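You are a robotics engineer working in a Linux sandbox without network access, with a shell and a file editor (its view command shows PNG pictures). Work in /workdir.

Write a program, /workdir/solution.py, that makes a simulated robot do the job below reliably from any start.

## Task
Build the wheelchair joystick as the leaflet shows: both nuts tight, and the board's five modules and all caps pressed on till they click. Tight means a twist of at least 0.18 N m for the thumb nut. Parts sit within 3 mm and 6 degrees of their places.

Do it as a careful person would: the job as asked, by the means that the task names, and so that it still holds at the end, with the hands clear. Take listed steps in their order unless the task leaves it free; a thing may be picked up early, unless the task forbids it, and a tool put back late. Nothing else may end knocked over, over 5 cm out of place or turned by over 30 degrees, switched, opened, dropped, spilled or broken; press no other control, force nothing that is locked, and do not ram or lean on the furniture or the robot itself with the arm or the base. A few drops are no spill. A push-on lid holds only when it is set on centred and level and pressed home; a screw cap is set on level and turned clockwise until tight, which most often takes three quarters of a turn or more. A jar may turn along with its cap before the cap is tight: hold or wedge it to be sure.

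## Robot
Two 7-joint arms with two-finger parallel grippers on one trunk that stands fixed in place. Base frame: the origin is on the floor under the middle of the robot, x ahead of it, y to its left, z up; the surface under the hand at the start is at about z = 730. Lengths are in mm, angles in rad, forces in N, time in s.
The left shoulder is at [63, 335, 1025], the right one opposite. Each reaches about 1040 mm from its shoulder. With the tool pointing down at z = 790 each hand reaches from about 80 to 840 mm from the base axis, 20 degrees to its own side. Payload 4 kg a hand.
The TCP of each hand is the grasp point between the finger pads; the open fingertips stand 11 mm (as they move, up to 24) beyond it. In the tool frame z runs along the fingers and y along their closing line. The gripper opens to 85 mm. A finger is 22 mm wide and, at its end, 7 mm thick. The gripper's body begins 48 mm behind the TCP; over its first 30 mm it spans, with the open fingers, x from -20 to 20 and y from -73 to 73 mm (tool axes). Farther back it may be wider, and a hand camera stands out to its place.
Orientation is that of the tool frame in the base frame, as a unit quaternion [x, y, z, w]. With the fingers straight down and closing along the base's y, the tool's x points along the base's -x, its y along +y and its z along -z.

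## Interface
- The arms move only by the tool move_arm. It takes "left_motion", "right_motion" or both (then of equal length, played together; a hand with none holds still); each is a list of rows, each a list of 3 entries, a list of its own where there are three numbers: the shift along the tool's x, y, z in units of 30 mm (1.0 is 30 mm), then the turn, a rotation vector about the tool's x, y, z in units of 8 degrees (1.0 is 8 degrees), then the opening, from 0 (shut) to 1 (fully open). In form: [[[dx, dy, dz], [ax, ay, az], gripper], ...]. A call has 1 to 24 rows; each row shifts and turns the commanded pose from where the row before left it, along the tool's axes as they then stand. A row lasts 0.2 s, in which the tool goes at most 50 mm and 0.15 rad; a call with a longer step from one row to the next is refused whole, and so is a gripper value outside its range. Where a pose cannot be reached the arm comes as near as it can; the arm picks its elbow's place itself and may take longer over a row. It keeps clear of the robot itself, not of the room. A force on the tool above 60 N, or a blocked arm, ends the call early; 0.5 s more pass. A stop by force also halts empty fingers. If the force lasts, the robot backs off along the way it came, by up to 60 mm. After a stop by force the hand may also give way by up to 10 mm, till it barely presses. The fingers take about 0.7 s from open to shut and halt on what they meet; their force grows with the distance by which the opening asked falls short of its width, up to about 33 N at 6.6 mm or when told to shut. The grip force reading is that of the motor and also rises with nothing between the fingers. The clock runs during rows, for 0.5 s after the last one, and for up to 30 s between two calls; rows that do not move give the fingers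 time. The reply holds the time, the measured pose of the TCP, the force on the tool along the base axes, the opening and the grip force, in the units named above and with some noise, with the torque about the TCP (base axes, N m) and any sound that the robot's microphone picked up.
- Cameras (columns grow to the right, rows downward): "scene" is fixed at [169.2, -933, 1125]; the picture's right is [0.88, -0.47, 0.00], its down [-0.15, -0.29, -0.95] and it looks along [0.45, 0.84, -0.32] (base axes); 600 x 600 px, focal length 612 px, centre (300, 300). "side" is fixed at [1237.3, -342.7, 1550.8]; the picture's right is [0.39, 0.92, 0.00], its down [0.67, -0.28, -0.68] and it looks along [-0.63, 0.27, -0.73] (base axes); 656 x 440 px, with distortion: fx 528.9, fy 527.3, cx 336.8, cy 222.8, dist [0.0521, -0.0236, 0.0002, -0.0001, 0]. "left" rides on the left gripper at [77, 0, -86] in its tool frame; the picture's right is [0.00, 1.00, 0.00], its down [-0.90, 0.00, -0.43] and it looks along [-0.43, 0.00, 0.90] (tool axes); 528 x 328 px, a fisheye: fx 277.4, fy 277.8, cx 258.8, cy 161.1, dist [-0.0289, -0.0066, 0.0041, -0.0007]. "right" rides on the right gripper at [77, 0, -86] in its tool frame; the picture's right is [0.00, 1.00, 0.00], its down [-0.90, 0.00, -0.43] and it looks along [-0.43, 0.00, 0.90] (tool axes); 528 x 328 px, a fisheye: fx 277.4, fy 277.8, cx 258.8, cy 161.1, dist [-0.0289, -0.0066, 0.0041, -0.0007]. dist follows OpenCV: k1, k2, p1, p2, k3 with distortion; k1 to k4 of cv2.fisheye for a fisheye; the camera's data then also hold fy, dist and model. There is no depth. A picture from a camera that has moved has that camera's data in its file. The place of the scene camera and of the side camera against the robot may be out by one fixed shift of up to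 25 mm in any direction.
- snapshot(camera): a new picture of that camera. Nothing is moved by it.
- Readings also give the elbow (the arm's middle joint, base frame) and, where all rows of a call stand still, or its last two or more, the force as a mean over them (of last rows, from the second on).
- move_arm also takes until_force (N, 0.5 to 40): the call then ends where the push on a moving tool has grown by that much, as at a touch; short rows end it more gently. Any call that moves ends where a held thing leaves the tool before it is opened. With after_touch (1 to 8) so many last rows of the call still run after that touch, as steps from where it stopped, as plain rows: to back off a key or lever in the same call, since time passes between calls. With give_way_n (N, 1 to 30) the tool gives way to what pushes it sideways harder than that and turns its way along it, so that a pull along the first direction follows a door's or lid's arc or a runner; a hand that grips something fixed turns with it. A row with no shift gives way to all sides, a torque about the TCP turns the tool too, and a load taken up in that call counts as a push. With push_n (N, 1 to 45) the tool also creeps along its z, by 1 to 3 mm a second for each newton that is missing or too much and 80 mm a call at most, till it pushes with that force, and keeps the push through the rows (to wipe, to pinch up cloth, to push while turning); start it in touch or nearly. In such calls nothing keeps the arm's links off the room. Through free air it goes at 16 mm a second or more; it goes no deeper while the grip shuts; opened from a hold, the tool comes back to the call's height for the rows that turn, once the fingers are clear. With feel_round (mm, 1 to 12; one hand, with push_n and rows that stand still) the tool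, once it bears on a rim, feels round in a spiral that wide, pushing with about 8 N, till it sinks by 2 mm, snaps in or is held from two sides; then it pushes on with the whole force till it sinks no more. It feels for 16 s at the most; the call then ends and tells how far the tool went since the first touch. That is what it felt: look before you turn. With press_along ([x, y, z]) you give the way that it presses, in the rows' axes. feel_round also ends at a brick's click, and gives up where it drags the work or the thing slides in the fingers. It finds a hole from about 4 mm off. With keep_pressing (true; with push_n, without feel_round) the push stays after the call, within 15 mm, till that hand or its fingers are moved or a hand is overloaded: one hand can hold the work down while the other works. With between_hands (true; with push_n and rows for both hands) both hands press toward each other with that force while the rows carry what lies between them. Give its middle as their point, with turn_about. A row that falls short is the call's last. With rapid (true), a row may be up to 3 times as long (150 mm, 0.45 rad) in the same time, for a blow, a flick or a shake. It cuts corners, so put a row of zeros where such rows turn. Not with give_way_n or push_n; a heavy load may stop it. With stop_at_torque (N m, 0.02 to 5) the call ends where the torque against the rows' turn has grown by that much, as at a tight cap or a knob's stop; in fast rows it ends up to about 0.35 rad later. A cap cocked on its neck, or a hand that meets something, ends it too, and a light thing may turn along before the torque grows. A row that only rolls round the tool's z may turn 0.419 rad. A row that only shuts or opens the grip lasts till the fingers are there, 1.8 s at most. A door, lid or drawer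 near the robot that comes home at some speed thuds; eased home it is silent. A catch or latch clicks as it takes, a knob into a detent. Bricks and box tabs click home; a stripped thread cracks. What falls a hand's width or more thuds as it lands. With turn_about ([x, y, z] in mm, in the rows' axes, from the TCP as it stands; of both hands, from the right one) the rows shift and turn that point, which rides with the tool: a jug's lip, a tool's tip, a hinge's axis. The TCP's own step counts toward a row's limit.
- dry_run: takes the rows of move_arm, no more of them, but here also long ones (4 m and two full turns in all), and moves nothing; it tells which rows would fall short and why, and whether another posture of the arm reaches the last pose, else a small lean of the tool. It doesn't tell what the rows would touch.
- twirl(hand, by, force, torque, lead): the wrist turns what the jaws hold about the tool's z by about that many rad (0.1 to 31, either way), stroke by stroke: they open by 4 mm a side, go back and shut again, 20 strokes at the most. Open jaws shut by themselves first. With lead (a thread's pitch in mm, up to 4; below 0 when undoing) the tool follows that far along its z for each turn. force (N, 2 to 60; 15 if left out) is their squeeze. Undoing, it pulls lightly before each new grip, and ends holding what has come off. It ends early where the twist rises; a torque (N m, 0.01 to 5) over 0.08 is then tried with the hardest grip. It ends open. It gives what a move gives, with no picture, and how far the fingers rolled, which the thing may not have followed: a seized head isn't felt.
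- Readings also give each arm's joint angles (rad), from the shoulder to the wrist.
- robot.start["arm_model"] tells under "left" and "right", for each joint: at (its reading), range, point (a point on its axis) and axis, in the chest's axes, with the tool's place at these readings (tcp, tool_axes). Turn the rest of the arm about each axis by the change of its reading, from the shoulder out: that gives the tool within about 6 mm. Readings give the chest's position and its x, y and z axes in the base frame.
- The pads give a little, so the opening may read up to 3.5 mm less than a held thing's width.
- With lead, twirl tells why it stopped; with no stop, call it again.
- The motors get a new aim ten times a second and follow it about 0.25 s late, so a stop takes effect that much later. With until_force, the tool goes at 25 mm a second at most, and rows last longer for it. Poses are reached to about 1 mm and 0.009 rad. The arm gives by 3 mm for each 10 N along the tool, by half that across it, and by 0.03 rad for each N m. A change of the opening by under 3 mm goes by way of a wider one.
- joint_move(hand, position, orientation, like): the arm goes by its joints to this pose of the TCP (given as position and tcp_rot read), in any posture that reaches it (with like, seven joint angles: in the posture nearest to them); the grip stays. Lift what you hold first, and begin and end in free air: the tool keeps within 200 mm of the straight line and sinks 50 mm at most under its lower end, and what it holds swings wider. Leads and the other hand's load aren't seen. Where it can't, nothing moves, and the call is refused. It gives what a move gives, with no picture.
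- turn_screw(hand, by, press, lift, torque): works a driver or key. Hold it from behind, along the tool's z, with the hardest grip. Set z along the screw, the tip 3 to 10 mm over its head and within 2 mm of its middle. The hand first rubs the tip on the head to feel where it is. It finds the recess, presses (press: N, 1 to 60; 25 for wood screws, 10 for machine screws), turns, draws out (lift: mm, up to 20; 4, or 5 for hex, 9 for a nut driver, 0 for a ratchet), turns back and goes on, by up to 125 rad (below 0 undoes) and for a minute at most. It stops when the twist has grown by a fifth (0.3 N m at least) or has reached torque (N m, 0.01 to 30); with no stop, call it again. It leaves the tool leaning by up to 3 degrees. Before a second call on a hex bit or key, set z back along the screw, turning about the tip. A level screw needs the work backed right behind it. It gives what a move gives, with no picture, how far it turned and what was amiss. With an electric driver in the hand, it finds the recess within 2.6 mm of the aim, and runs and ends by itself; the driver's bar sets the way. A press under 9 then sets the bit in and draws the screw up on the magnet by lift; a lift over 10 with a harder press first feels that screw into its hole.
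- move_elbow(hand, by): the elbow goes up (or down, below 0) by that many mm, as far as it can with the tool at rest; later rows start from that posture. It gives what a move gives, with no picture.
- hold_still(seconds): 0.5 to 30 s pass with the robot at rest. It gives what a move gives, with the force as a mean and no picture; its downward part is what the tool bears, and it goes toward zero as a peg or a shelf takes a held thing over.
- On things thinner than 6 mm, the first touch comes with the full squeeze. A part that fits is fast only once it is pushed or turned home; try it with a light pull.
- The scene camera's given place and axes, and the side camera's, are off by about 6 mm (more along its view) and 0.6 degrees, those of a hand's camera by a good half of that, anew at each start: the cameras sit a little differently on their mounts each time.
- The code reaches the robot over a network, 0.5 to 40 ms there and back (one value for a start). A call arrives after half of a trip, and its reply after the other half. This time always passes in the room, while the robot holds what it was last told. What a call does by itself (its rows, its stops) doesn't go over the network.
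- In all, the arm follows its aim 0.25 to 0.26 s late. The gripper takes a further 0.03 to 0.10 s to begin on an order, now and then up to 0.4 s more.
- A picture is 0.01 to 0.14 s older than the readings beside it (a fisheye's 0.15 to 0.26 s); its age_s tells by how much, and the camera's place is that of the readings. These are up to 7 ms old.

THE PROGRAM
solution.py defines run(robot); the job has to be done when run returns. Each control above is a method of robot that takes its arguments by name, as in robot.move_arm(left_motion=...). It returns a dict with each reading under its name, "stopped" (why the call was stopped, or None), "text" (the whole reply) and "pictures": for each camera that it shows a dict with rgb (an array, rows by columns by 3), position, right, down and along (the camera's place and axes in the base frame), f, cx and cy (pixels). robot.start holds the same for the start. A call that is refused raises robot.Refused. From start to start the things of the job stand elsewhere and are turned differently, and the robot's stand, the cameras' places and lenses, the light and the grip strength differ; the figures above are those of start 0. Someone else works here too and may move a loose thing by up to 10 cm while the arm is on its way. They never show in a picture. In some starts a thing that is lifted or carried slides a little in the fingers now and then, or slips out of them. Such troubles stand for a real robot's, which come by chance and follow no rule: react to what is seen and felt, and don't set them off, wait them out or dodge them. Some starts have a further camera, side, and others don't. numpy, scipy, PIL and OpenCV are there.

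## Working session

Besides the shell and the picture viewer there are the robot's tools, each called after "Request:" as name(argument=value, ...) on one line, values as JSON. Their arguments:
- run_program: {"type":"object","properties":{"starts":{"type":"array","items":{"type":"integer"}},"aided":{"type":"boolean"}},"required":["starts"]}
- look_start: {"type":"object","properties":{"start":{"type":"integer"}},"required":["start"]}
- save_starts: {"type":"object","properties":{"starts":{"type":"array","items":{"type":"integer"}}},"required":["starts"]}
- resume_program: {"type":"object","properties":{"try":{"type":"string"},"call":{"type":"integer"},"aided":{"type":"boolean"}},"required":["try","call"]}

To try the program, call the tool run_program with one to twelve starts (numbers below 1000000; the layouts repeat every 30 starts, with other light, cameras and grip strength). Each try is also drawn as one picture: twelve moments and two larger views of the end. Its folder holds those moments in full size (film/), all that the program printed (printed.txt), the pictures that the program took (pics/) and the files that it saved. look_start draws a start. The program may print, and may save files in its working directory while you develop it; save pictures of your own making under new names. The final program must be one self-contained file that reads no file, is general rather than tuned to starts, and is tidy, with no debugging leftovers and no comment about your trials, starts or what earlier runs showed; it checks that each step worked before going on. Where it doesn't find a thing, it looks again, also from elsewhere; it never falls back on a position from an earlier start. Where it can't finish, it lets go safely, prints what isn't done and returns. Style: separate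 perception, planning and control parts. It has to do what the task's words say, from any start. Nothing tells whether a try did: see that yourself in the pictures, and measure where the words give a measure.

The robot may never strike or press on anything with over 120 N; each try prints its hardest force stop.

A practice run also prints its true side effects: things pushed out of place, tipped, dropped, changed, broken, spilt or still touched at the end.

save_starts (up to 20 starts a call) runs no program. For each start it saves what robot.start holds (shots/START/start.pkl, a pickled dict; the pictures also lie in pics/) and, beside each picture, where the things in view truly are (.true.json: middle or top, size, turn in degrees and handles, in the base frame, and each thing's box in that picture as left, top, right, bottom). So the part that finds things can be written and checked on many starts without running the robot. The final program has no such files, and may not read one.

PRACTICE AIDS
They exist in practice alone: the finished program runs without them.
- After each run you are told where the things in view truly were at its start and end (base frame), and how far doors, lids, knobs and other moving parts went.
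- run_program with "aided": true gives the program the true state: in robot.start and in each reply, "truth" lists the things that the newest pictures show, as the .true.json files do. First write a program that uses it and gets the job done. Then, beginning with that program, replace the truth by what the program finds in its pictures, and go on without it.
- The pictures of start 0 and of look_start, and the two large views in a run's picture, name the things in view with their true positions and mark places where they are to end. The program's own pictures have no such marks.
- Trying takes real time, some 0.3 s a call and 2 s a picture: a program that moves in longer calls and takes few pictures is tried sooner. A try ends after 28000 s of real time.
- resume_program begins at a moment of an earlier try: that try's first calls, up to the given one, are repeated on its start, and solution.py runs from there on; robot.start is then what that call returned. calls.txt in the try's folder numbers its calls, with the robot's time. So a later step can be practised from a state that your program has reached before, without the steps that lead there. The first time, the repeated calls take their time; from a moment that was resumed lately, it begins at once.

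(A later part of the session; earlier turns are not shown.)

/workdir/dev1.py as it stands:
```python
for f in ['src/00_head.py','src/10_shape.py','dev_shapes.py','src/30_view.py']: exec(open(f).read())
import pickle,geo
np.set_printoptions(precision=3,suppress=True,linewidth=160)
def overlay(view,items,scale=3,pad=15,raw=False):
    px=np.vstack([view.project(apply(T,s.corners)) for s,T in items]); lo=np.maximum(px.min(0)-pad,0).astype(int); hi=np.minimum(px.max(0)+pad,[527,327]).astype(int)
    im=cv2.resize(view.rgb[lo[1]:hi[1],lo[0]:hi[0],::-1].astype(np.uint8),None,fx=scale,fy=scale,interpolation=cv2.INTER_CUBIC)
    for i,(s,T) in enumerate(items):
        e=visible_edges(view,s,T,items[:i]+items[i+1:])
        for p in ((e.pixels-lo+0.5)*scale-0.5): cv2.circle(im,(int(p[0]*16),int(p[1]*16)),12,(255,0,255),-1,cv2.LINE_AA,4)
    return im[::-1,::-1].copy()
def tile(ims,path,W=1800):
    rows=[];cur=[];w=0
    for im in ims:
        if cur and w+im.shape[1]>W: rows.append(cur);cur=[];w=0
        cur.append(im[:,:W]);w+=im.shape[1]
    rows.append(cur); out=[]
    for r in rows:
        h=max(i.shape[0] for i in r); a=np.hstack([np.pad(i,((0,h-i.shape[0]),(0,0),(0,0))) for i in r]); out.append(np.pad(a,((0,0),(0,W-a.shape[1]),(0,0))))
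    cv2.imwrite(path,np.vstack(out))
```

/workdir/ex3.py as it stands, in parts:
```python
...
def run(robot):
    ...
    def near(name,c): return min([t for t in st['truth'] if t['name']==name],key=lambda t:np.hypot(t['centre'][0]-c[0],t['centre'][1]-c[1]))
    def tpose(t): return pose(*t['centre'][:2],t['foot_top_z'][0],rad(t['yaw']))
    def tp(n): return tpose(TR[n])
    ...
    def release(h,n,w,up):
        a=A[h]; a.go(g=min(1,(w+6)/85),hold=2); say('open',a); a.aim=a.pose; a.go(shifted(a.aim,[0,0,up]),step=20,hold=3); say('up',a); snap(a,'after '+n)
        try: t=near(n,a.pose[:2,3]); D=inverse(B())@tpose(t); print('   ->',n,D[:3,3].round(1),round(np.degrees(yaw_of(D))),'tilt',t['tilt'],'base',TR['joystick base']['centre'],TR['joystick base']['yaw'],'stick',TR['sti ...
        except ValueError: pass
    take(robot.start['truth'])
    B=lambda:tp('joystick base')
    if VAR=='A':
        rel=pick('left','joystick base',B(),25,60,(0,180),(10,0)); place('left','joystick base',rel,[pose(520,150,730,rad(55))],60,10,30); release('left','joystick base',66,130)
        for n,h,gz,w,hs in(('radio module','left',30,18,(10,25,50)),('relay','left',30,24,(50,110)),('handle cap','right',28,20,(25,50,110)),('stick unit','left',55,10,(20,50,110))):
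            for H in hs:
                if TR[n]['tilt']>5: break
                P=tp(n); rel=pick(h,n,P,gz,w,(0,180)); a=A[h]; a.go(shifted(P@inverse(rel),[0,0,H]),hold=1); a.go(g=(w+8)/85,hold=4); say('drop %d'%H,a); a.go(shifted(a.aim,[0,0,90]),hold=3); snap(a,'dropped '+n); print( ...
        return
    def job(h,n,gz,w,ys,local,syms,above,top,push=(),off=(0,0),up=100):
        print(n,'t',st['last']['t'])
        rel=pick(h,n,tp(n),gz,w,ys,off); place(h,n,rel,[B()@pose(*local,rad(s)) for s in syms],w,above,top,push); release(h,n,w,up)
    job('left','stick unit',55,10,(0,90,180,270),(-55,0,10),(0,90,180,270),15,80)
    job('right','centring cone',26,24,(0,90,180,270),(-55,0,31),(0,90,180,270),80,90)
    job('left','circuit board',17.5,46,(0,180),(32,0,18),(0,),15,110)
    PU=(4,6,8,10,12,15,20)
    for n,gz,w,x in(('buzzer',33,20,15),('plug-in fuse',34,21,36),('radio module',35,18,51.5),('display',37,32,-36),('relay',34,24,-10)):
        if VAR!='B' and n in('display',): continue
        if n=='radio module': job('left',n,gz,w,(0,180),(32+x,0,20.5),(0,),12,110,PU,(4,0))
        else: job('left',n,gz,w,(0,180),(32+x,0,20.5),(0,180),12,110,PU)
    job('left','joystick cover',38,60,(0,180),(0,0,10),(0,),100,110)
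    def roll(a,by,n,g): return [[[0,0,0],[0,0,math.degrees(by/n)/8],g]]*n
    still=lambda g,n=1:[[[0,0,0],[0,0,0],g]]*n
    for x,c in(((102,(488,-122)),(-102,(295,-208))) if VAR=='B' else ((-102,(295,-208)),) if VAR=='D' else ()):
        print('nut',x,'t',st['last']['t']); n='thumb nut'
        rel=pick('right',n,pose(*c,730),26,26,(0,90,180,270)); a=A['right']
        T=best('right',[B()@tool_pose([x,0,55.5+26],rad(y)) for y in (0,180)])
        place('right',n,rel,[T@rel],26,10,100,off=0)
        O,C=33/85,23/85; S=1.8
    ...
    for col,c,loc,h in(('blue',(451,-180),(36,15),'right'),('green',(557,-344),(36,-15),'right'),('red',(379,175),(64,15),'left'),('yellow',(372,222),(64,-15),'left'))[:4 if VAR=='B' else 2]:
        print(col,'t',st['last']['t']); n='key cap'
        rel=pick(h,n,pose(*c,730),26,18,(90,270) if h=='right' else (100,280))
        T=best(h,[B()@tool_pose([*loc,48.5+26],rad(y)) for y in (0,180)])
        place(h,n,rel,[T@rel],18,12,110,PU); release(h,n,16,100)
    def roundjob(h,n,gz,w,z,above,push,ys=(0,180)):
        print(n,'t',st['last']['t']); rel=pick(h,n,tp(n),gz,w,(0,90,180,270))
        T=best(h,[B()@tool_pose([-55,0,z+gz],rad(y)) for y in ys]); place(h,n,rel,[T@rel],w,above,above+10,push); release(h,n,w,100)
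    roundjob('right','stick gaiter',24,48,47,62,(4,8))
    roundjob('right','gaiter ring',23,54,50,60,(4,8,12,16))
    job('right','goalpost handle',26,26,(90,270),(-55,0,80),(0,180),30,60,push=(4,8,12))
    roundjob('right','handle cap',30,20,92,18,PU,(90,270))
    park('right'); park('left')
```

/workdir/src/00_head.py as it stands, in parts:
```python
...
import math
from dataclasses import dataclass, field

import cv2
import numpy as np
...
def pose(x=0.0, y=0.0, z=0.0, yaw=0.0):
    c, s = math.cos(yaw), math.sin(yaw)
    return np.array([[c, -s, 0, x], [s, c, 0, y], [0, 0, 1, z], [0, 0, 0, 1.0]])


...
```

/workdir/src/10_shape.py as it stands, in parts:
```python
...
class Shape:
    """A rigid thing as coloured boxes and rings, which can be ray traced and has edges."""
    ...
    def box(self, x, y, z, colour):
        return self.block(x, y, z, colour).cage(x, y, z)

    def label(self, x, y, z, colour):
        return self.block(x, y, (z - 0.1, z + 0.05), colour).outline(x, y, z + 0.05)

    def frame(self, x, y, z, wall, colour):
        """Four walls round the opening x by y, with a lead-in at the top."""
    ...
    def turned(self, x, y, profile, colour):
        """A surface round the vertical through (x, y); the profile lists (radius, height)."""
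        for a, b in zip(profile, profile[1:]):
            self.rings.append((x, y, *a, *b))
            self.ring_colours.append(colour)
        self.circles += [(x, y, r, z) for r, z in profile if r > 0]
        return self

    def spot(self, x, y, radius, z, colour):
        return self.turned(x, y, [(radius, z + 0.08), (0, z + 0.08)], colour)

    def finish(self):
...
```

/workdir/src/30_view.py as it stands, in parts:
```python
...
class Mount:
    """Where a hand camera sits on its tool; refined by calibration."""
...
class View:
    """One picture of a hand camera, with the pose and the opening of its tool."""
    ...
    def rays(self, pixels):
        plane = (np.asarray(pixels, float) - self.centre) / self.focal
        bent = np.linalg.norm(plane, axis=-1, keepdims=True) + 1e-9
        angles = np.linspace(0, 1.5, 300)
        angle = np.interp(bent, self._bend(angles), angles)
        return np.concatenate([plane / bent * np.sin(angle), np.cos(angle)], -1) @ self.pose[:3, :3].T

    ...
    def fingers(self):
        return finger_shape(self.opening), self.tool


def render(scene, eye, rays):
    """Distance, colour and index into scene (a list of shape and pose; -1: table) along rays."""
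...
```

View /workdir/tmp/a.png

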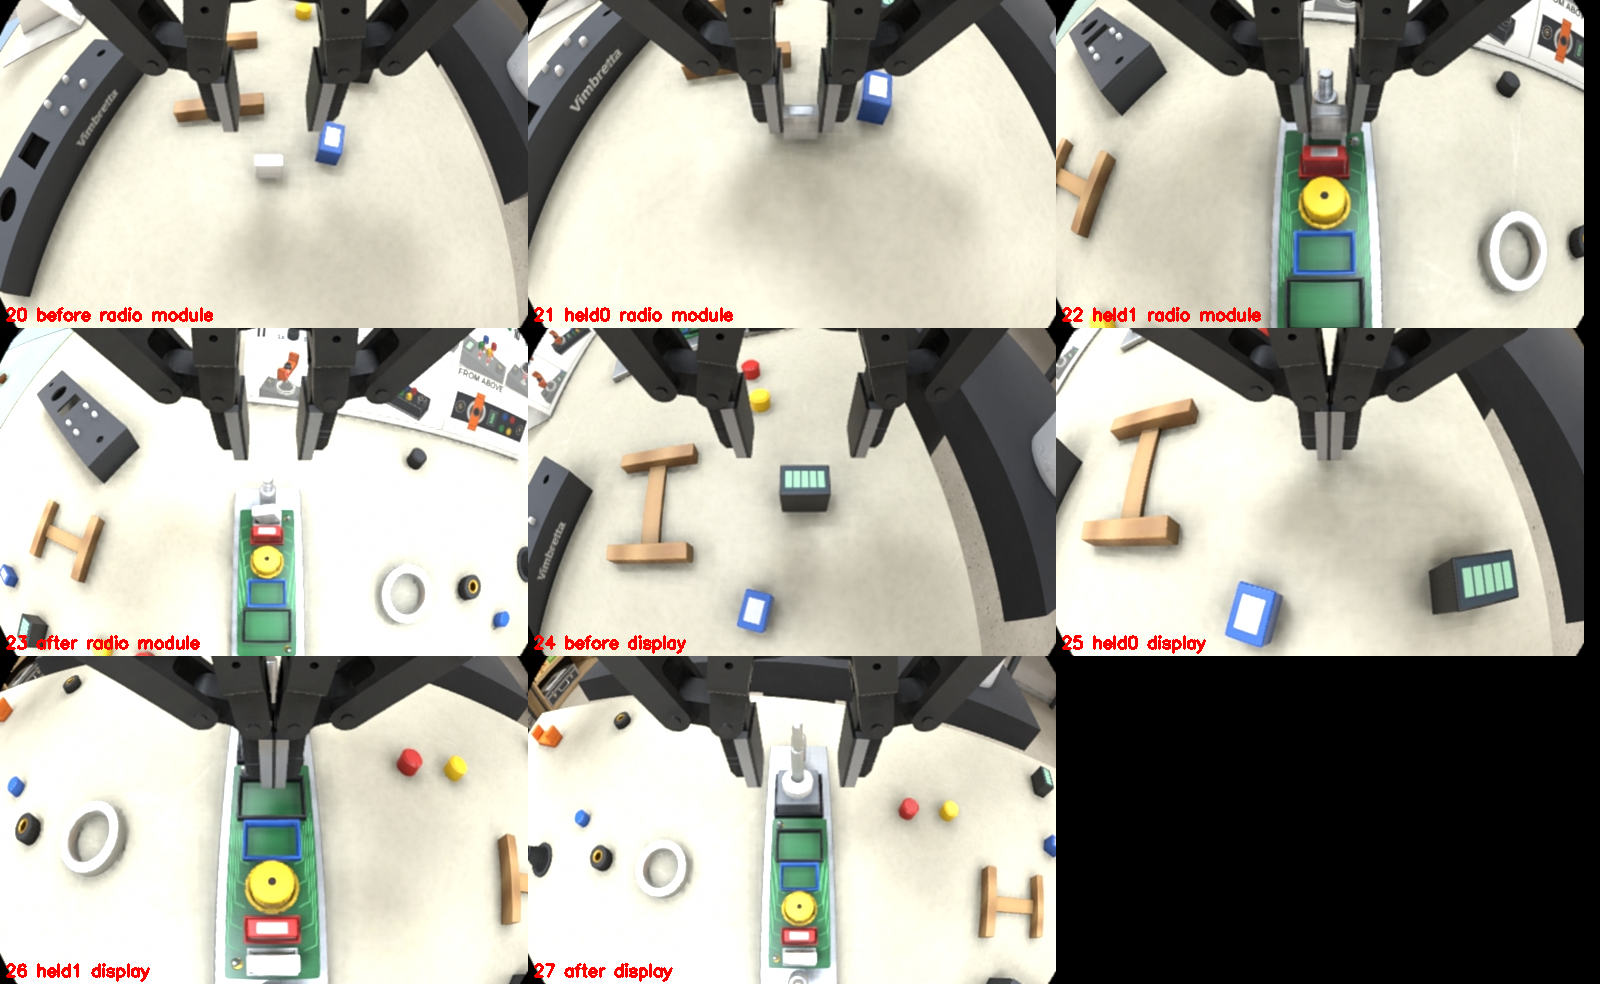

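```bash
cd /workdir
python3 - <<'E'
s=open('src/00_head.py').read()
s=s.replace("from dataclasses import dataclass, field\n","from dataclasses import dataclass, field\nfrom functools import cached_property, lru_cache\n")
open('src/00_head.py','w').write(s)
E
cat > src/20_parts.py <<'E'
# ======================================================================================
# The parts of the joystick, the other things on the table, and the robot's hand
# ======================================================================================

TABLE_TOP = np.array([200.0, 194.0, 174.0])
STEEL, GREY, DARK, BLACK = (205, 207, 208), (140, 142, 148), (82, 84, 90), (58, 58, 60)
WHITE, LABEL, HOLE, SHADE = (232, 232, 226), (225, 228, 232), (28, 27, 25), (62, 60, 54)
RED, ORANGE, YELLOW, BRASS = (200, 62, 58), (222, 122, 66), (240, 205, 72), (220, 180, 85)
GREEN, LACQUER, LIGHT_GREEN = (72, 165, 98), (66, 122, 82), (140, 190, 155)
BLUE, WOOD = (70, 105, 192), (192, 145, 102)

STICK_X, STUD_X, BOARD_X = -55.0, 102.0, 32.0
CAP_PLACES = {"blue": (36, 15, BLUE), "red": (64, 15, RED), "green": (36, -15, GREEN), "yellow": (64, -15, YELLOW)}


def span(size, middle=0.0):
    return middle - size / 2, middle + size / 2


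def base_shape():
    shape = Shape().box(span(239.6), span(59.6), (2, 10), STEEL)
    shape.frame(span(37.4, STICK_X), span(37.4), (10, 18.5), 2.7, BLACK)
    for x in (-STUD_X, STUD_X):
        shape.turned(x, 0, [(6.8, 10), (6.8, 43.3), (4, 43.3), (4, 59), (2.8, 61), (0, 61)], STEEL)
    for x in (-23, 85):
        for y in (-16.4, 16.4):
            shape.turned(x, y, [(4.3, 10), (4.3, 17.8), (0, 17.8)], BRASS)
        shape.turned(x, -16.4, [(1.9, 17.8), (1.9, 25), (0, 25)], STEEL)
    return shape


def board_shape():
    shape = Shape().box(span(122), span(46), (0, 2.5), LACQUER)
    for x, length, width, colour in ((-36, 23, 33, BLACK), (-10, 17.1, 25.1, BLUE), (36, 9.1, 22, RED),
                                     (51.5, 9.1, 19.1, WHITE)):
        shape.frame(span(length, x), span(width), (2.5, 7.6), 2.2, colour)
    return shape.turned(15, 0, [(12.8, 2.5), (12.8, 7.6), (10.6, 6.1), (10.6, 2.5)], YELLOW)


def cover_shape():
    shape = Shape().box(span(239.6), span(59.6), (0, 37), DARK).label(span(26, -4), span(36), 37, SHADE)
    shape.spot(STICK_X, 0, 15, 37, SHADE).spot(-STUD_X, 0, 4.7, 37, HOLE).spot(STUD_X, 0, 4.7, 37, HOLE)
    for x, y, _ in CAP_PLACES.values():
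        shape.turned(x, y, [(2.9, 37), (2.9, 43.5), (2, 45), (0, 45)], WHITE)
    return shape


def stick_shape():
    return Shape().box(span(35.7), span(35.7), (0, 21), GREY).turned(
        0, 0, [(5, 21), (5, 70), (3.4, 70), (3.4, 92), (2, 94), (0, 94)], STEEL)


def module_shape(size, colour, label, label_colour=LABEL):
    return Shape().box(span(size[0]), span(size[1]), (0, size[2]), colour).label(
        span(label[0]), span(label[1]), size[2], label_colour)


def handle_shape():
    shape = Shape().box(span(26), span(85), (0, 12), ORANGE).spot(0, 0, 4, 12, (80, 35, 18))
    for y in (-38, 38):
        shape.box(span(26), span(9, y), (12, 36), ORANGE)
    return shape


def round_shape(profile, colour, hole=0.0, hole_colour=HOLE):
    shape = Shape().turned(0, 0, profile + [(hole, profile[-1][1])], colour)
    return shape.spot(0, 0, hole, profile[-1][1], hole_colour) if hole else shape


def nut_shape():
    return Shape().turned(0, 0, [(12.7, 0), (12.7, 13.6), (7, 13.6)], BLACK).turned(
        0, 0, [(7, 13.6), (4.7, 13.6)], BRASS).spot(0, 0, 4.7, 13.6, HOLE)


def rest_shape():
    """The wooden rest on which the circuit board lies at first."""
    shape = Shape().box(span(67), span(12), (0, 7), WOOD)
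    for x in (-39, 39):
        shape.box(span(11, x), span(70), (0, 14), WOOD)
    return shape


@dataclass(eq=False)
class Thing:
    """Something in the room. Its pose is where it is believed to be, or None if unknown."""
    name: str
    shape: Shape
    period: float = 2 * math.pi     # the turn after which it looks the same; 0 if it is round
    pose: np.ndarray = None

    def __post_init__(self):
        self.shape.finish()


@dataclass(eq=False)
class Part(Thing):
    """A part of the joystick, with the way in which it is gripped and fitted."""
    seat: np.ndarray = None         # its place in the frame of the base
    carrier: str = "base"           # the part onto which it goes
    entry: float = 0.0              # how far above its seat it begins to go onto the carrier
    width: float = 0.0              # its size between the fingers
    grip: tuple = (0.0, 2.0)        # x and z of the fingertips in its own frame
    across: float = 0.0             # the yaw of the tool in the frame of the base, or that plus pi
    clicks: bool = False
    floor: float = 0.0              # how far above the table it lies at first
    fitted: bool = False


def make_parts():
    """The parts in the order of the leaflet."""
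    half, quarter = math.pi, math.pi / 2
    parts = [
        Part("base", base_shape(), seat=pose(), width=60, grip=(0, 2.5)),
        Part("stick unit", stick_shape(), quarter, seat=pose(STICK_X, 0, 10.2), entry=9, width=10, grip=(0, 30)),
        Part("centring cone", round_shape([(12, 0), (12, 8.7), (9, 12.7)], WHITE, 5.5, (90, 88, 80)), 0,
             seat=pose(STICK_X, 0, 32), carrier="stick unit", entry=72.5, width=23.5),
        Part("circuit board", board_shape(), seat=pose(BOARD_X, 0, 18.2), entry=8, width=46, grip=(0, -4), floor=14)]
    for name, shape, period, x, width, grip in (
            ("buzzer", round_shape([(9.9, 0), (9.9, 15.8)], YELLOW, 1.7), 0, 15, 20, (0, 7.5)),
            ("fuse", module_shape((7.7, 20.6, 19), RED, (4.8, 12.7)), half, 36, 21, (0, 8)),
            ("radio module", module_shape((7.7, 17.7, 20.7), WHITE, (4.8, 11)), half, 51.5, 18, (3, 8)),
            ("display", module_shape((21.8, 31.8, 28), BLACK, (11.7, 24.6), LIGHT_GREEN), half, -36, 32, (0, 12)),
            ("relay", module_shape((15.8, 23.7, 18.7), BLUE, (9.8, 14.4)), half, -10, 24, (0, 8))):
        parts.append(Part(name, shape, period, seat=pose(BOARD_X + x, 0, 21.1), carrier="circuit board", entry=5.5,
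                          width=width, grip=grip, clicks=True))
    parts.append(Part("cover", cover_shape(), seat=pose(0, 0, 10.4), entry=19, width=60, grip=(5, 17)))
    for name, x in (("first thumb nut", STUD_X), ("second thumb nut", -STUD_X)):
        parts.append(Part(name, nut_shape(), 0, seat=pose(x, 0, 47.5), carrier="cover", entry=14, width=25.5))
    for name, (x, y, colour) in CAP_PLACES.items():
        parts.append(Part(name + " cap", round_shape([(8.9, 0), (8.9, 12), (7.5, 14)], colour), 0,
                          seat=pose(x, y, 48.5), carrier="cover", entry=7.5, width=18, clicks=True))
    on_stick = dict(carrier="stick unit")
    return parts + [
        Part("gaiter", round_shape([(24, 0), (24, 3), (18, 3), (8.5, 31)], BLACK, 5.7, (12, 12, 12)), 0,
             seat=pose(STICK_X, 0, 47.6), entry=57, width=36, grip=(0, 4.2), **on_stick),
        Part("gaiter ring", Shape().turned(0, 0, [(27, 0), (27, 11), (20, 11), (20, 0)], STEEL), 0,
             seat=pose(STICK_X, 0, 50.7), entry=8, width=54, **on_stick),
        Part("handle", handle_shape(), half, seat=pose(STICK_X, 0, 80.6), entry=24, width=26, across=quarter,
             **on_stick),
        Part("handle cap", round_shape([(9.8, 0), (9.8, 15.7), (8.3, 18)], BLACK), 0, seat=pose(STICK_X, 0, 93.3),
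             entry=11.5, width=20, grip=(0, 4), across=quarter, clicks=True, **on_stick)]


def finger_tip(opening):
    """How far the fingertips stand beyond the TCP; their links swing on an arc."""
    return math.sqrt(57.15 ** 2 - (opening / 2 - 4.9) ** 2) - 32.4


@lru_cache(maxsize=None)
def hand_shape(opening, margin=0.0):
    """The fingers, their links and the palm in the tool frame, grown by margin."""
    shape, half, tip = Shape(), opening / 2, finger_tip(opening)
    pieces = [(11, half, half + 7.5, tip - 14, tip), (11, half, half + 12, tip - 37, tip - 14),
              (14, half + 8, half + 22, tip - 46, tip - 32), (20, half - 2, half + 20, tip - 52, tip - 37),
              (14, half + 8, half + 32, tip - 58, tip - 42), (20, 0, half / 2 + 52, -95, -48)]
    for depth, inner, outer, back, front in pieces:
        for side in (-1, 1):
            shape.box(span(2 * (depth + margin)), sorted((side * (inner - margin), side * (outer + margin))),
                      (back - margin, front + margin), BLACK)
    return shape.finish()
E
sed -i 's/return finger_shape(self.opening), self.tool/return hand_shape(round(self.opening), 2.5), self.tool/' src/30_view.py
cat > dev.py <<'E'
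import glob as _g
for f in sorted(_g.glob('/workdir/src/*.py')): exec(compile(open(f).read(),f,'exec'))
import pickle,geo,time,sys
np.set_printoptions(precision=3,suppress=True,linewidth=160)
_s=open('/workdir/dev1.py').read(); exec(_s[_s.index('def overlay'):])
NAMES={'joystick base':'base','joystick cover':'cover','plug-in fuse':'fuse','stick gaiter':'gaiter','goalpost handle':'handle'}
def tpose(t): return pose(*t['centre'][:2],t['foot_top_z'][0],np.radians(t['yaw']))
def allpx(v): 
    U,V=np.meshgrid(np.arange(528.),np.arange(328.)); return np.stack([U,V],-1)
def draw(v,scene):
    px=allpx(v); d,c,o=render(scene,v.eye,v.rays(px.reshape(-1,2))); return c.reshape(328,528,3),o.reshape(328,528)
E
cat > t9.py <<'E'
exec(open('dev.py').read())
ims=[]
for run,idx in(('011_start71',(20,21,25,24)),('009_start11',(36,37,41,51)),('010_start33',(0,))):
    pics=pickle.load(open(f'runs/{run}/pics.pkl','rb'))
    for i in idx:
        p=pics[i]; v=View(p,p['tcp'],p['width'],Mount())
        im=p['rgb'][...,::-1].copy()
        for m,col in((0,(0,0,255)),(2.5,(0,255,0))):
            c,o=draw(v,[(hand_shape(round(v.opening),m),v.tool)]); cs,_=cv2.findContours((o==0).astype(np.uint8),cv2.RETR_LIST,cv2.CHAIN_APPROX_NONE); cv2.drawContours(im,cs,-1,col,1)
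        ims.append(im[::-1,::-1][:200].copy())
tile(ims,'tmp/a.png',1590)
E
python3 t9.py
```

```text
(no output)
```

View /workdir/tmp/a.png

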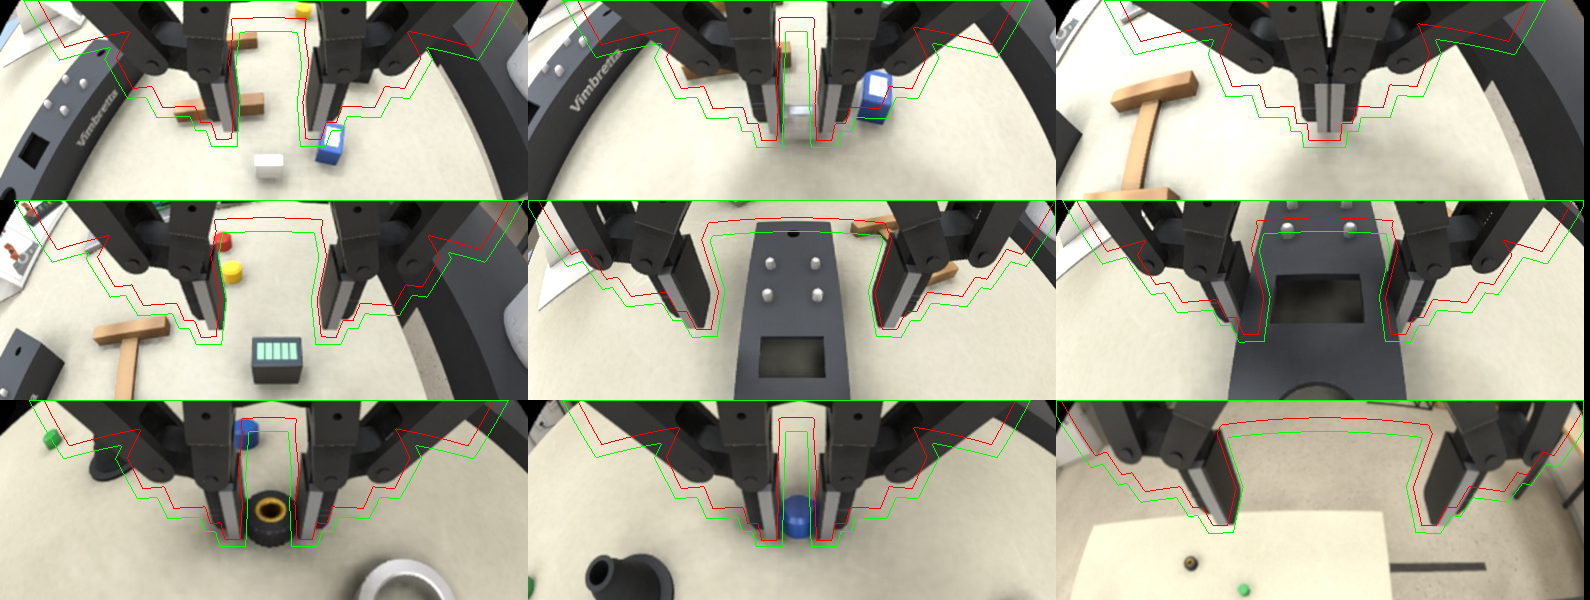

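```bash
cd /workdir && ls -la . src && cat src/00_head.py src/10_shape.py
```

```text
.:
total 168
drwxr-xr-x  8 agent agent  4096 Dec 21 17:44 .
drwxr-xr-x 22 root  root   4096 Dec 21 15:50 ..
-rw-r--r--  1 agent agent   206 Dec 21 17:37 brief.sh
-rw-r--r--  1 agent agent   706 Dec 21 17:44 dev.py
-rw-r--r--  1 agent agent  1193 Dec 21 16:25 dev1.py
-rw-r--r--  1 agent agent  4558 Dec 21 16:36 dev_shapes.py
-rw-r--r--  1 agent agent  6593 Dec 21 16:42 ex1.py
-rw-r--r--  1 agent agent   809 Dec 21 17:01 ex2.py
-rw-r--r--  1 agent agent  8363 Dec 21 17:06 ex3.py
-rw-r--r--  1 agent agent  3158 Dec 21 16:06 exlib.py
-rw-r--r--  1 agent agent  3043 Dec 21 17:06 exlib2.py
-rw-r--r--  1 agent agent  1889 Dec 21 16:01 geo.py
drwxr-xr-x  2 agent agent  4096 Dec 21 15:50 pics
drwxr-xr-x 25 agent agent  4096 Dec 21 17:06 runs
drwxr-xr-x 32 agent agent  4096 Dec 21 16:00 shots
-rw-r--r--  1 agent agent   543 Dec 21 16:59 show.py
-rw-r--r--  1 agent agent 32885 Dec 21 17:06 solution.py
drwxr-xr-x  2 agent agent  4096 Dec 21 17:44 src
drwxr-xr-x  3 agent agent  4096 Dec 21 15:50 start0
-rw-r--r--  1 agent agent  1964 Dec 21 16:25 t1.py
-rw-r--r--  1 agent agent  2100 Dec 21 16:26 t2.py
-rw-r--r--  1 agent agent  1383 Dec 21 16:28 t3.py
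-rw-r--r--  1 agent agent   635 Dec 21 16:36 t4.py
-rw-r--r--  1 agent agent  1600 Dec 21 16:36 t5.py
-rw-r--r--  1 agent agent   760 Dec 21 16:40 t6.py
-rw-r--r--  1 agent agent   225 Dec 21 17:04 t7.py
-rw-r--r--  1 agent agent   695 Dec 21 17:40 t8.py
-rw-r--r--  1 agent agent   612 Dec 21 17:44 t9.py
drwxr-xr-x  2 agent agent  4096 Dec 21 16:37 tmp

src:
total 44
drwxr-xr-x 2 agent agent 4096 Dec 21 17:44 .
drwxr-xr-x 8 agent agent 4096 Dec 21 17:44 ..
-rw-r--r-- 1 agent agent 1943 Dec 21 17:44 00_head.py
-rw-r--r-- 1 agent agent 6670 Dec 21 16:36 10_shape.py
-rw-r--r-- 1 agent agent 8194 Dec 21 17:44 20_parts.py
-rw-r--r-- 1 agent agent 8367 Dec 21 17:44 30_view.py
"""Builds the wheelchair joystick of the leaflet with two arms and their hand cameras.

The file has five parts: the shapes of the things, perception (finds and measures them in
pictures), planning (grasps, free places, routes), control (moves the arms) and the job.
Lengths are in mm, angles in rad, forces in N. A pose is a 4 x 4 matrix in the base frame.
"""
import itertools
import math
from dataclasses import dataclass, field
from functools import cached_property, lru_cache

import cv2
import numpy as np
from scipy import ndimage
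from scipy.optimize import linear_sum_assignment
from scipy.spatial.transform import Rotation

TABLE = 730.0
HANDS = ("left", "right")
UP = np.array([0.0, 0.0, 1.0])


# ======================================================================================
# Geometry
# ======================================================================================

def wrap(angle, period=2 * math.pi):
    return (angle + period / 2) % period - period / 2


def pose(x=0.0, y=0.0, z=0.0, yaw=0.0):
    c, s = math.cos(yaw), math.sin(yaw)
    return np.array([[c, -s, 0, x], [s, c, 0, y], [0, 0, 1, z], [0, 0, 0, 1.0]])


def rigid(shift=(0, 0, 0), turn=(0, 0, 0)):
    """The pose with this shift and this rotation vector."""
    T = np.eye(4)
    T[:3, :3] = cv2.Rodrigues(np.asarray(turn, float))[0]
    T[:3, 3] = shift
    return T


def inverse(T):
    out = np.eye(4)
    out[:3, :3] = T[:3, :3].T
    out[:3, 3] = -T[:3, :3].T @ T[:3, 3]
    return out


def apply(T, points):
    return np.asarray(points, float) @ T[:3, :3].T + T[:3, 3]


def shifted(T, shift):
    out = T.copy()
    out[:3, 3] += shift
    return out


def turn_of(T):
    return Rotation.from_matrix(T[:3, :3]).as_rotvec()


def yaw_of(T):
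    return math.atan2(T[1, 0], T[0, 0])


def lean_of(T):
    return math.acos(min(1.0, max(-1.0, T[2, 2])))


def unit(v):
    return v / (np.linalg.norm(v, axis=-1, keepdims=True) + 1e-12)


# ======================================================================================
# Shapes: boxes and turned profiles, in a frame at the middle of each thing's foot
# ======================================================================================

class Shape:
    """A rigid thing as coloured boxes and rings, which can be ray traced and has edges."""

    SPACING = 1.6

    def __init__(self):
        self.boxes, self.rings, self.lines, self.circles = [], [], [], []
        self.box_colours, self.ring_colours = [], []

    def block(self, x, y, z, colour):
        """A box without edges of its own; x, y and z are pairs of limits."""
        self.boxes.append(np.array([x, y, z], float).T)
        self.box_colours.append(colour)
        return self

    def outline(self, x, y, z):
        corners = [(x[0], y[0], z), (x[1], y[0], z), (x[1], y[1], z), (x[0], y[1], z)]
        self.lines += [(corners[i - 1], corners[i]) for i in range(4)]
        return self

    def cage(self, x, y, z):
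        self.lines += [((a, b, z[0]), (a, b, z[1])) for a in x for b in y]
        return self.outline(x, y, z[0]).outline(x, y, z[1])

    def box(self, x, y, z, colour):
        return self.block(x, y, z, colour).cage(x, y, z)

    def label(self, x, y, z, colour):
        return self.block(x, y, (z - 0.1, z + 0.05), colour).outline(x, y, z + 0.05)

    def frame(self, x, y, z, wall, colour):
        """Four walls round the opening x by y, with a lead-in at the top."""
        xo, yo = (x[0] - wall, x[1] + wall), (y[0] - wall, y[1] + wall)
        throat = z[1] - 1.5
        for thick, zs in ((wall, (z[0], throat)), (wall / 3, (throat, z[1]))):
            for side in (0, 1):
                inward = thick if side == 0 else -thick
                self.block(sorted((xo[side], xo[side] + inward)), yo, zs, colour)
                self.block(xo, sorted((yo[side], yo[side] + inward)), zs, colour)
        return self.cage(xo, yo, z).outline(x, y, z[0]).outline(x, y, throat)

    def turned(self, x, y, profile, colour):
        """A surface round the vertical through (x, y); the profile lists (radius, height)."""
        for a, b in zip(profile, profile[1:]):
            self.rings.append((x, y, *a, *b))
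            self.ring_colours.append(colour)
        self.circles += [(x, y, r, z) for r, z in profile if r > 0]
        return self

    def spot(self, x, y, radius, z, colour):
        return self.turned(x, y, [(radius, z + 0.08), (0, z + 0.08)], colour)

    def finish(self):
        self.boxes = np.array(self.boxes, float).reshape(-1, 2, 3)
        self.rings = np.array(self.rings, float).reshape(-1, 6)
        self.colours = np.array(self.box_colours + self.ring_colours, float)
        points, tangents = [], []
        for a, b in np.array(self.lines, float).reshape(-1, 2, 3):
            length = np.linalg.norm(b - a)
            count = int(np.clip(length / self.SPACING, 2, 40))
            points.append(a + np.outer(np.linspace(0, 1, count + 2)[1:-1], b - a))
            tangents.append(np.tile((b - a) / length, (count, 1)))
        for x, y, r, z in self.circles:
            angles = np.linspace(0, 2 * math.pi, int(np.clip(6.3 * r / self.SPACING, 10, 60)), False)
            c, s = np.cos(angles), np.sin(angles)
            points.append(np.c_[x + r * c, y + r * s, np.full_like(c, z)])
            tangents.append(np.c_[-s, c, 0 * c])
        self.points, self.tangents = np.vstack(points), np.vstack(tangents)
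        self.low, self.high = self.points.min(0), self.points.max(0)
        self.corners = np.array(list(itertools.product(*zip(self.low, self.high))))
        self.middle = (self.low + self.high) / 2
        self.radius = np.linalg.norm(self.high - self.middle) + 0.5
        return self

    def edges(self, eye):
        """Points and directions of the creases and of the outlines as seen from eye."""
        points, tangents = [self.points], [self.tangents]
        for x, y, r0, z0, r1, z1 in self.rings:
            if abs(z1 - z0) < 3.5:
                continue
            away = math.hypot(eye[0] - x, eye[1] - y)
            cosine = (r0 + (r1 - r0) * (eye[2] - z0) / (z1 - z0)) / max(away, 1e-6)
            if abs(cosine) > 0.97:
                continue
            share = np.linspace(0, 1, int(np.clip(abs(z1 - z0) / self.SPACING, 2, 20)) + 2)[1:-1]
            for side in (-1, 1):
                angle = math.atan2(eye[1] - y, eye[0] - x) + side * math.acos(cosine)
                a, b = (np.array([x + r * math.cos(angle), y + r * math.sin(angle), z])
                        for r, z in ((r0, z0), (r1, z1)))
                points.append(a + np.outer(share, b - a))
                tangents.append(np.tile(unit(b - a), (len(share), 1)))
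        return np.vstack(points), np.vstack(tangents)

    def trace(self, eye, rays):
        """For rays from eye: the distance to the first hit, its colour and its normal."""
        depth, which, normal = np.full(len(rays), np.inf), np.zeros(len(rays), int), np.zeros((len(rays), 3))
        rays = np.where(np.abs(rays) < 1e-9, 1e-9, rays)

        def keep(index, hit, distance, normals):
            hit = np.flatnonzero(hit & (distance > 0) & (distance < depth))
            depth[hit], which[hit], normal[hit] = distance[hit], index, normals(hit)

        for index, (low, high) in enumerate(self.boxes):
            t0, t1 = (low - eye) / rays, (high - eye) / rays
            near, far = np.minimum(t0, t1), np.maximum(t0, t1).min(1)
            enter = near.max(1)
            keep(index, enter < far, enter, lambda i: np.eye(3)[near[i].argmax(1)])
        dx, dy, dz = rays.T
        for index, (x, y, r0, z0, r1, z1) in enumerate(self.rings, len(self.boxes)):
            ex, ey = eye[0] - x, eye[1] - y
            if z0 == z1:
                t = (z0 - eye[2]) / dz
                r = np.hypot(ex + t * dx, ey + t * dy)
                keep(index, (r - r0) * (r - r1) <= 0, t, lambda i: UP)
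                continue
            slope = (r1 - r0) / (z1 - z0)
            r = r0 + slope * (eye[2] - z0)
            a = dx * dx + dy * dy - (slope * dz) ** 2 + 1e-12
            b = ex * dx + ey * dy - r * slope * dz
            square = b * b - a * (ex * ex + ey * ey - r * r)
            root = np.sqrt(np.maximum(square, 0))
            for t in ((-b - root) / a, (-b + root) / a):
                z = eye[2] + t * dz
                keep(index, (square > 0) & ((z - z0) * (z - z1) <= 0), t,
                     lambda i: unit(np.c_[ex + t[i] * dx[i], ey + t[i] * dy[i], -slope * (r0 + slope * (z[i] - z0))]))
        normal *= -np.sign((normal * rays).sum(1))[:, None]
        return depth, self.colours[which], normal
```

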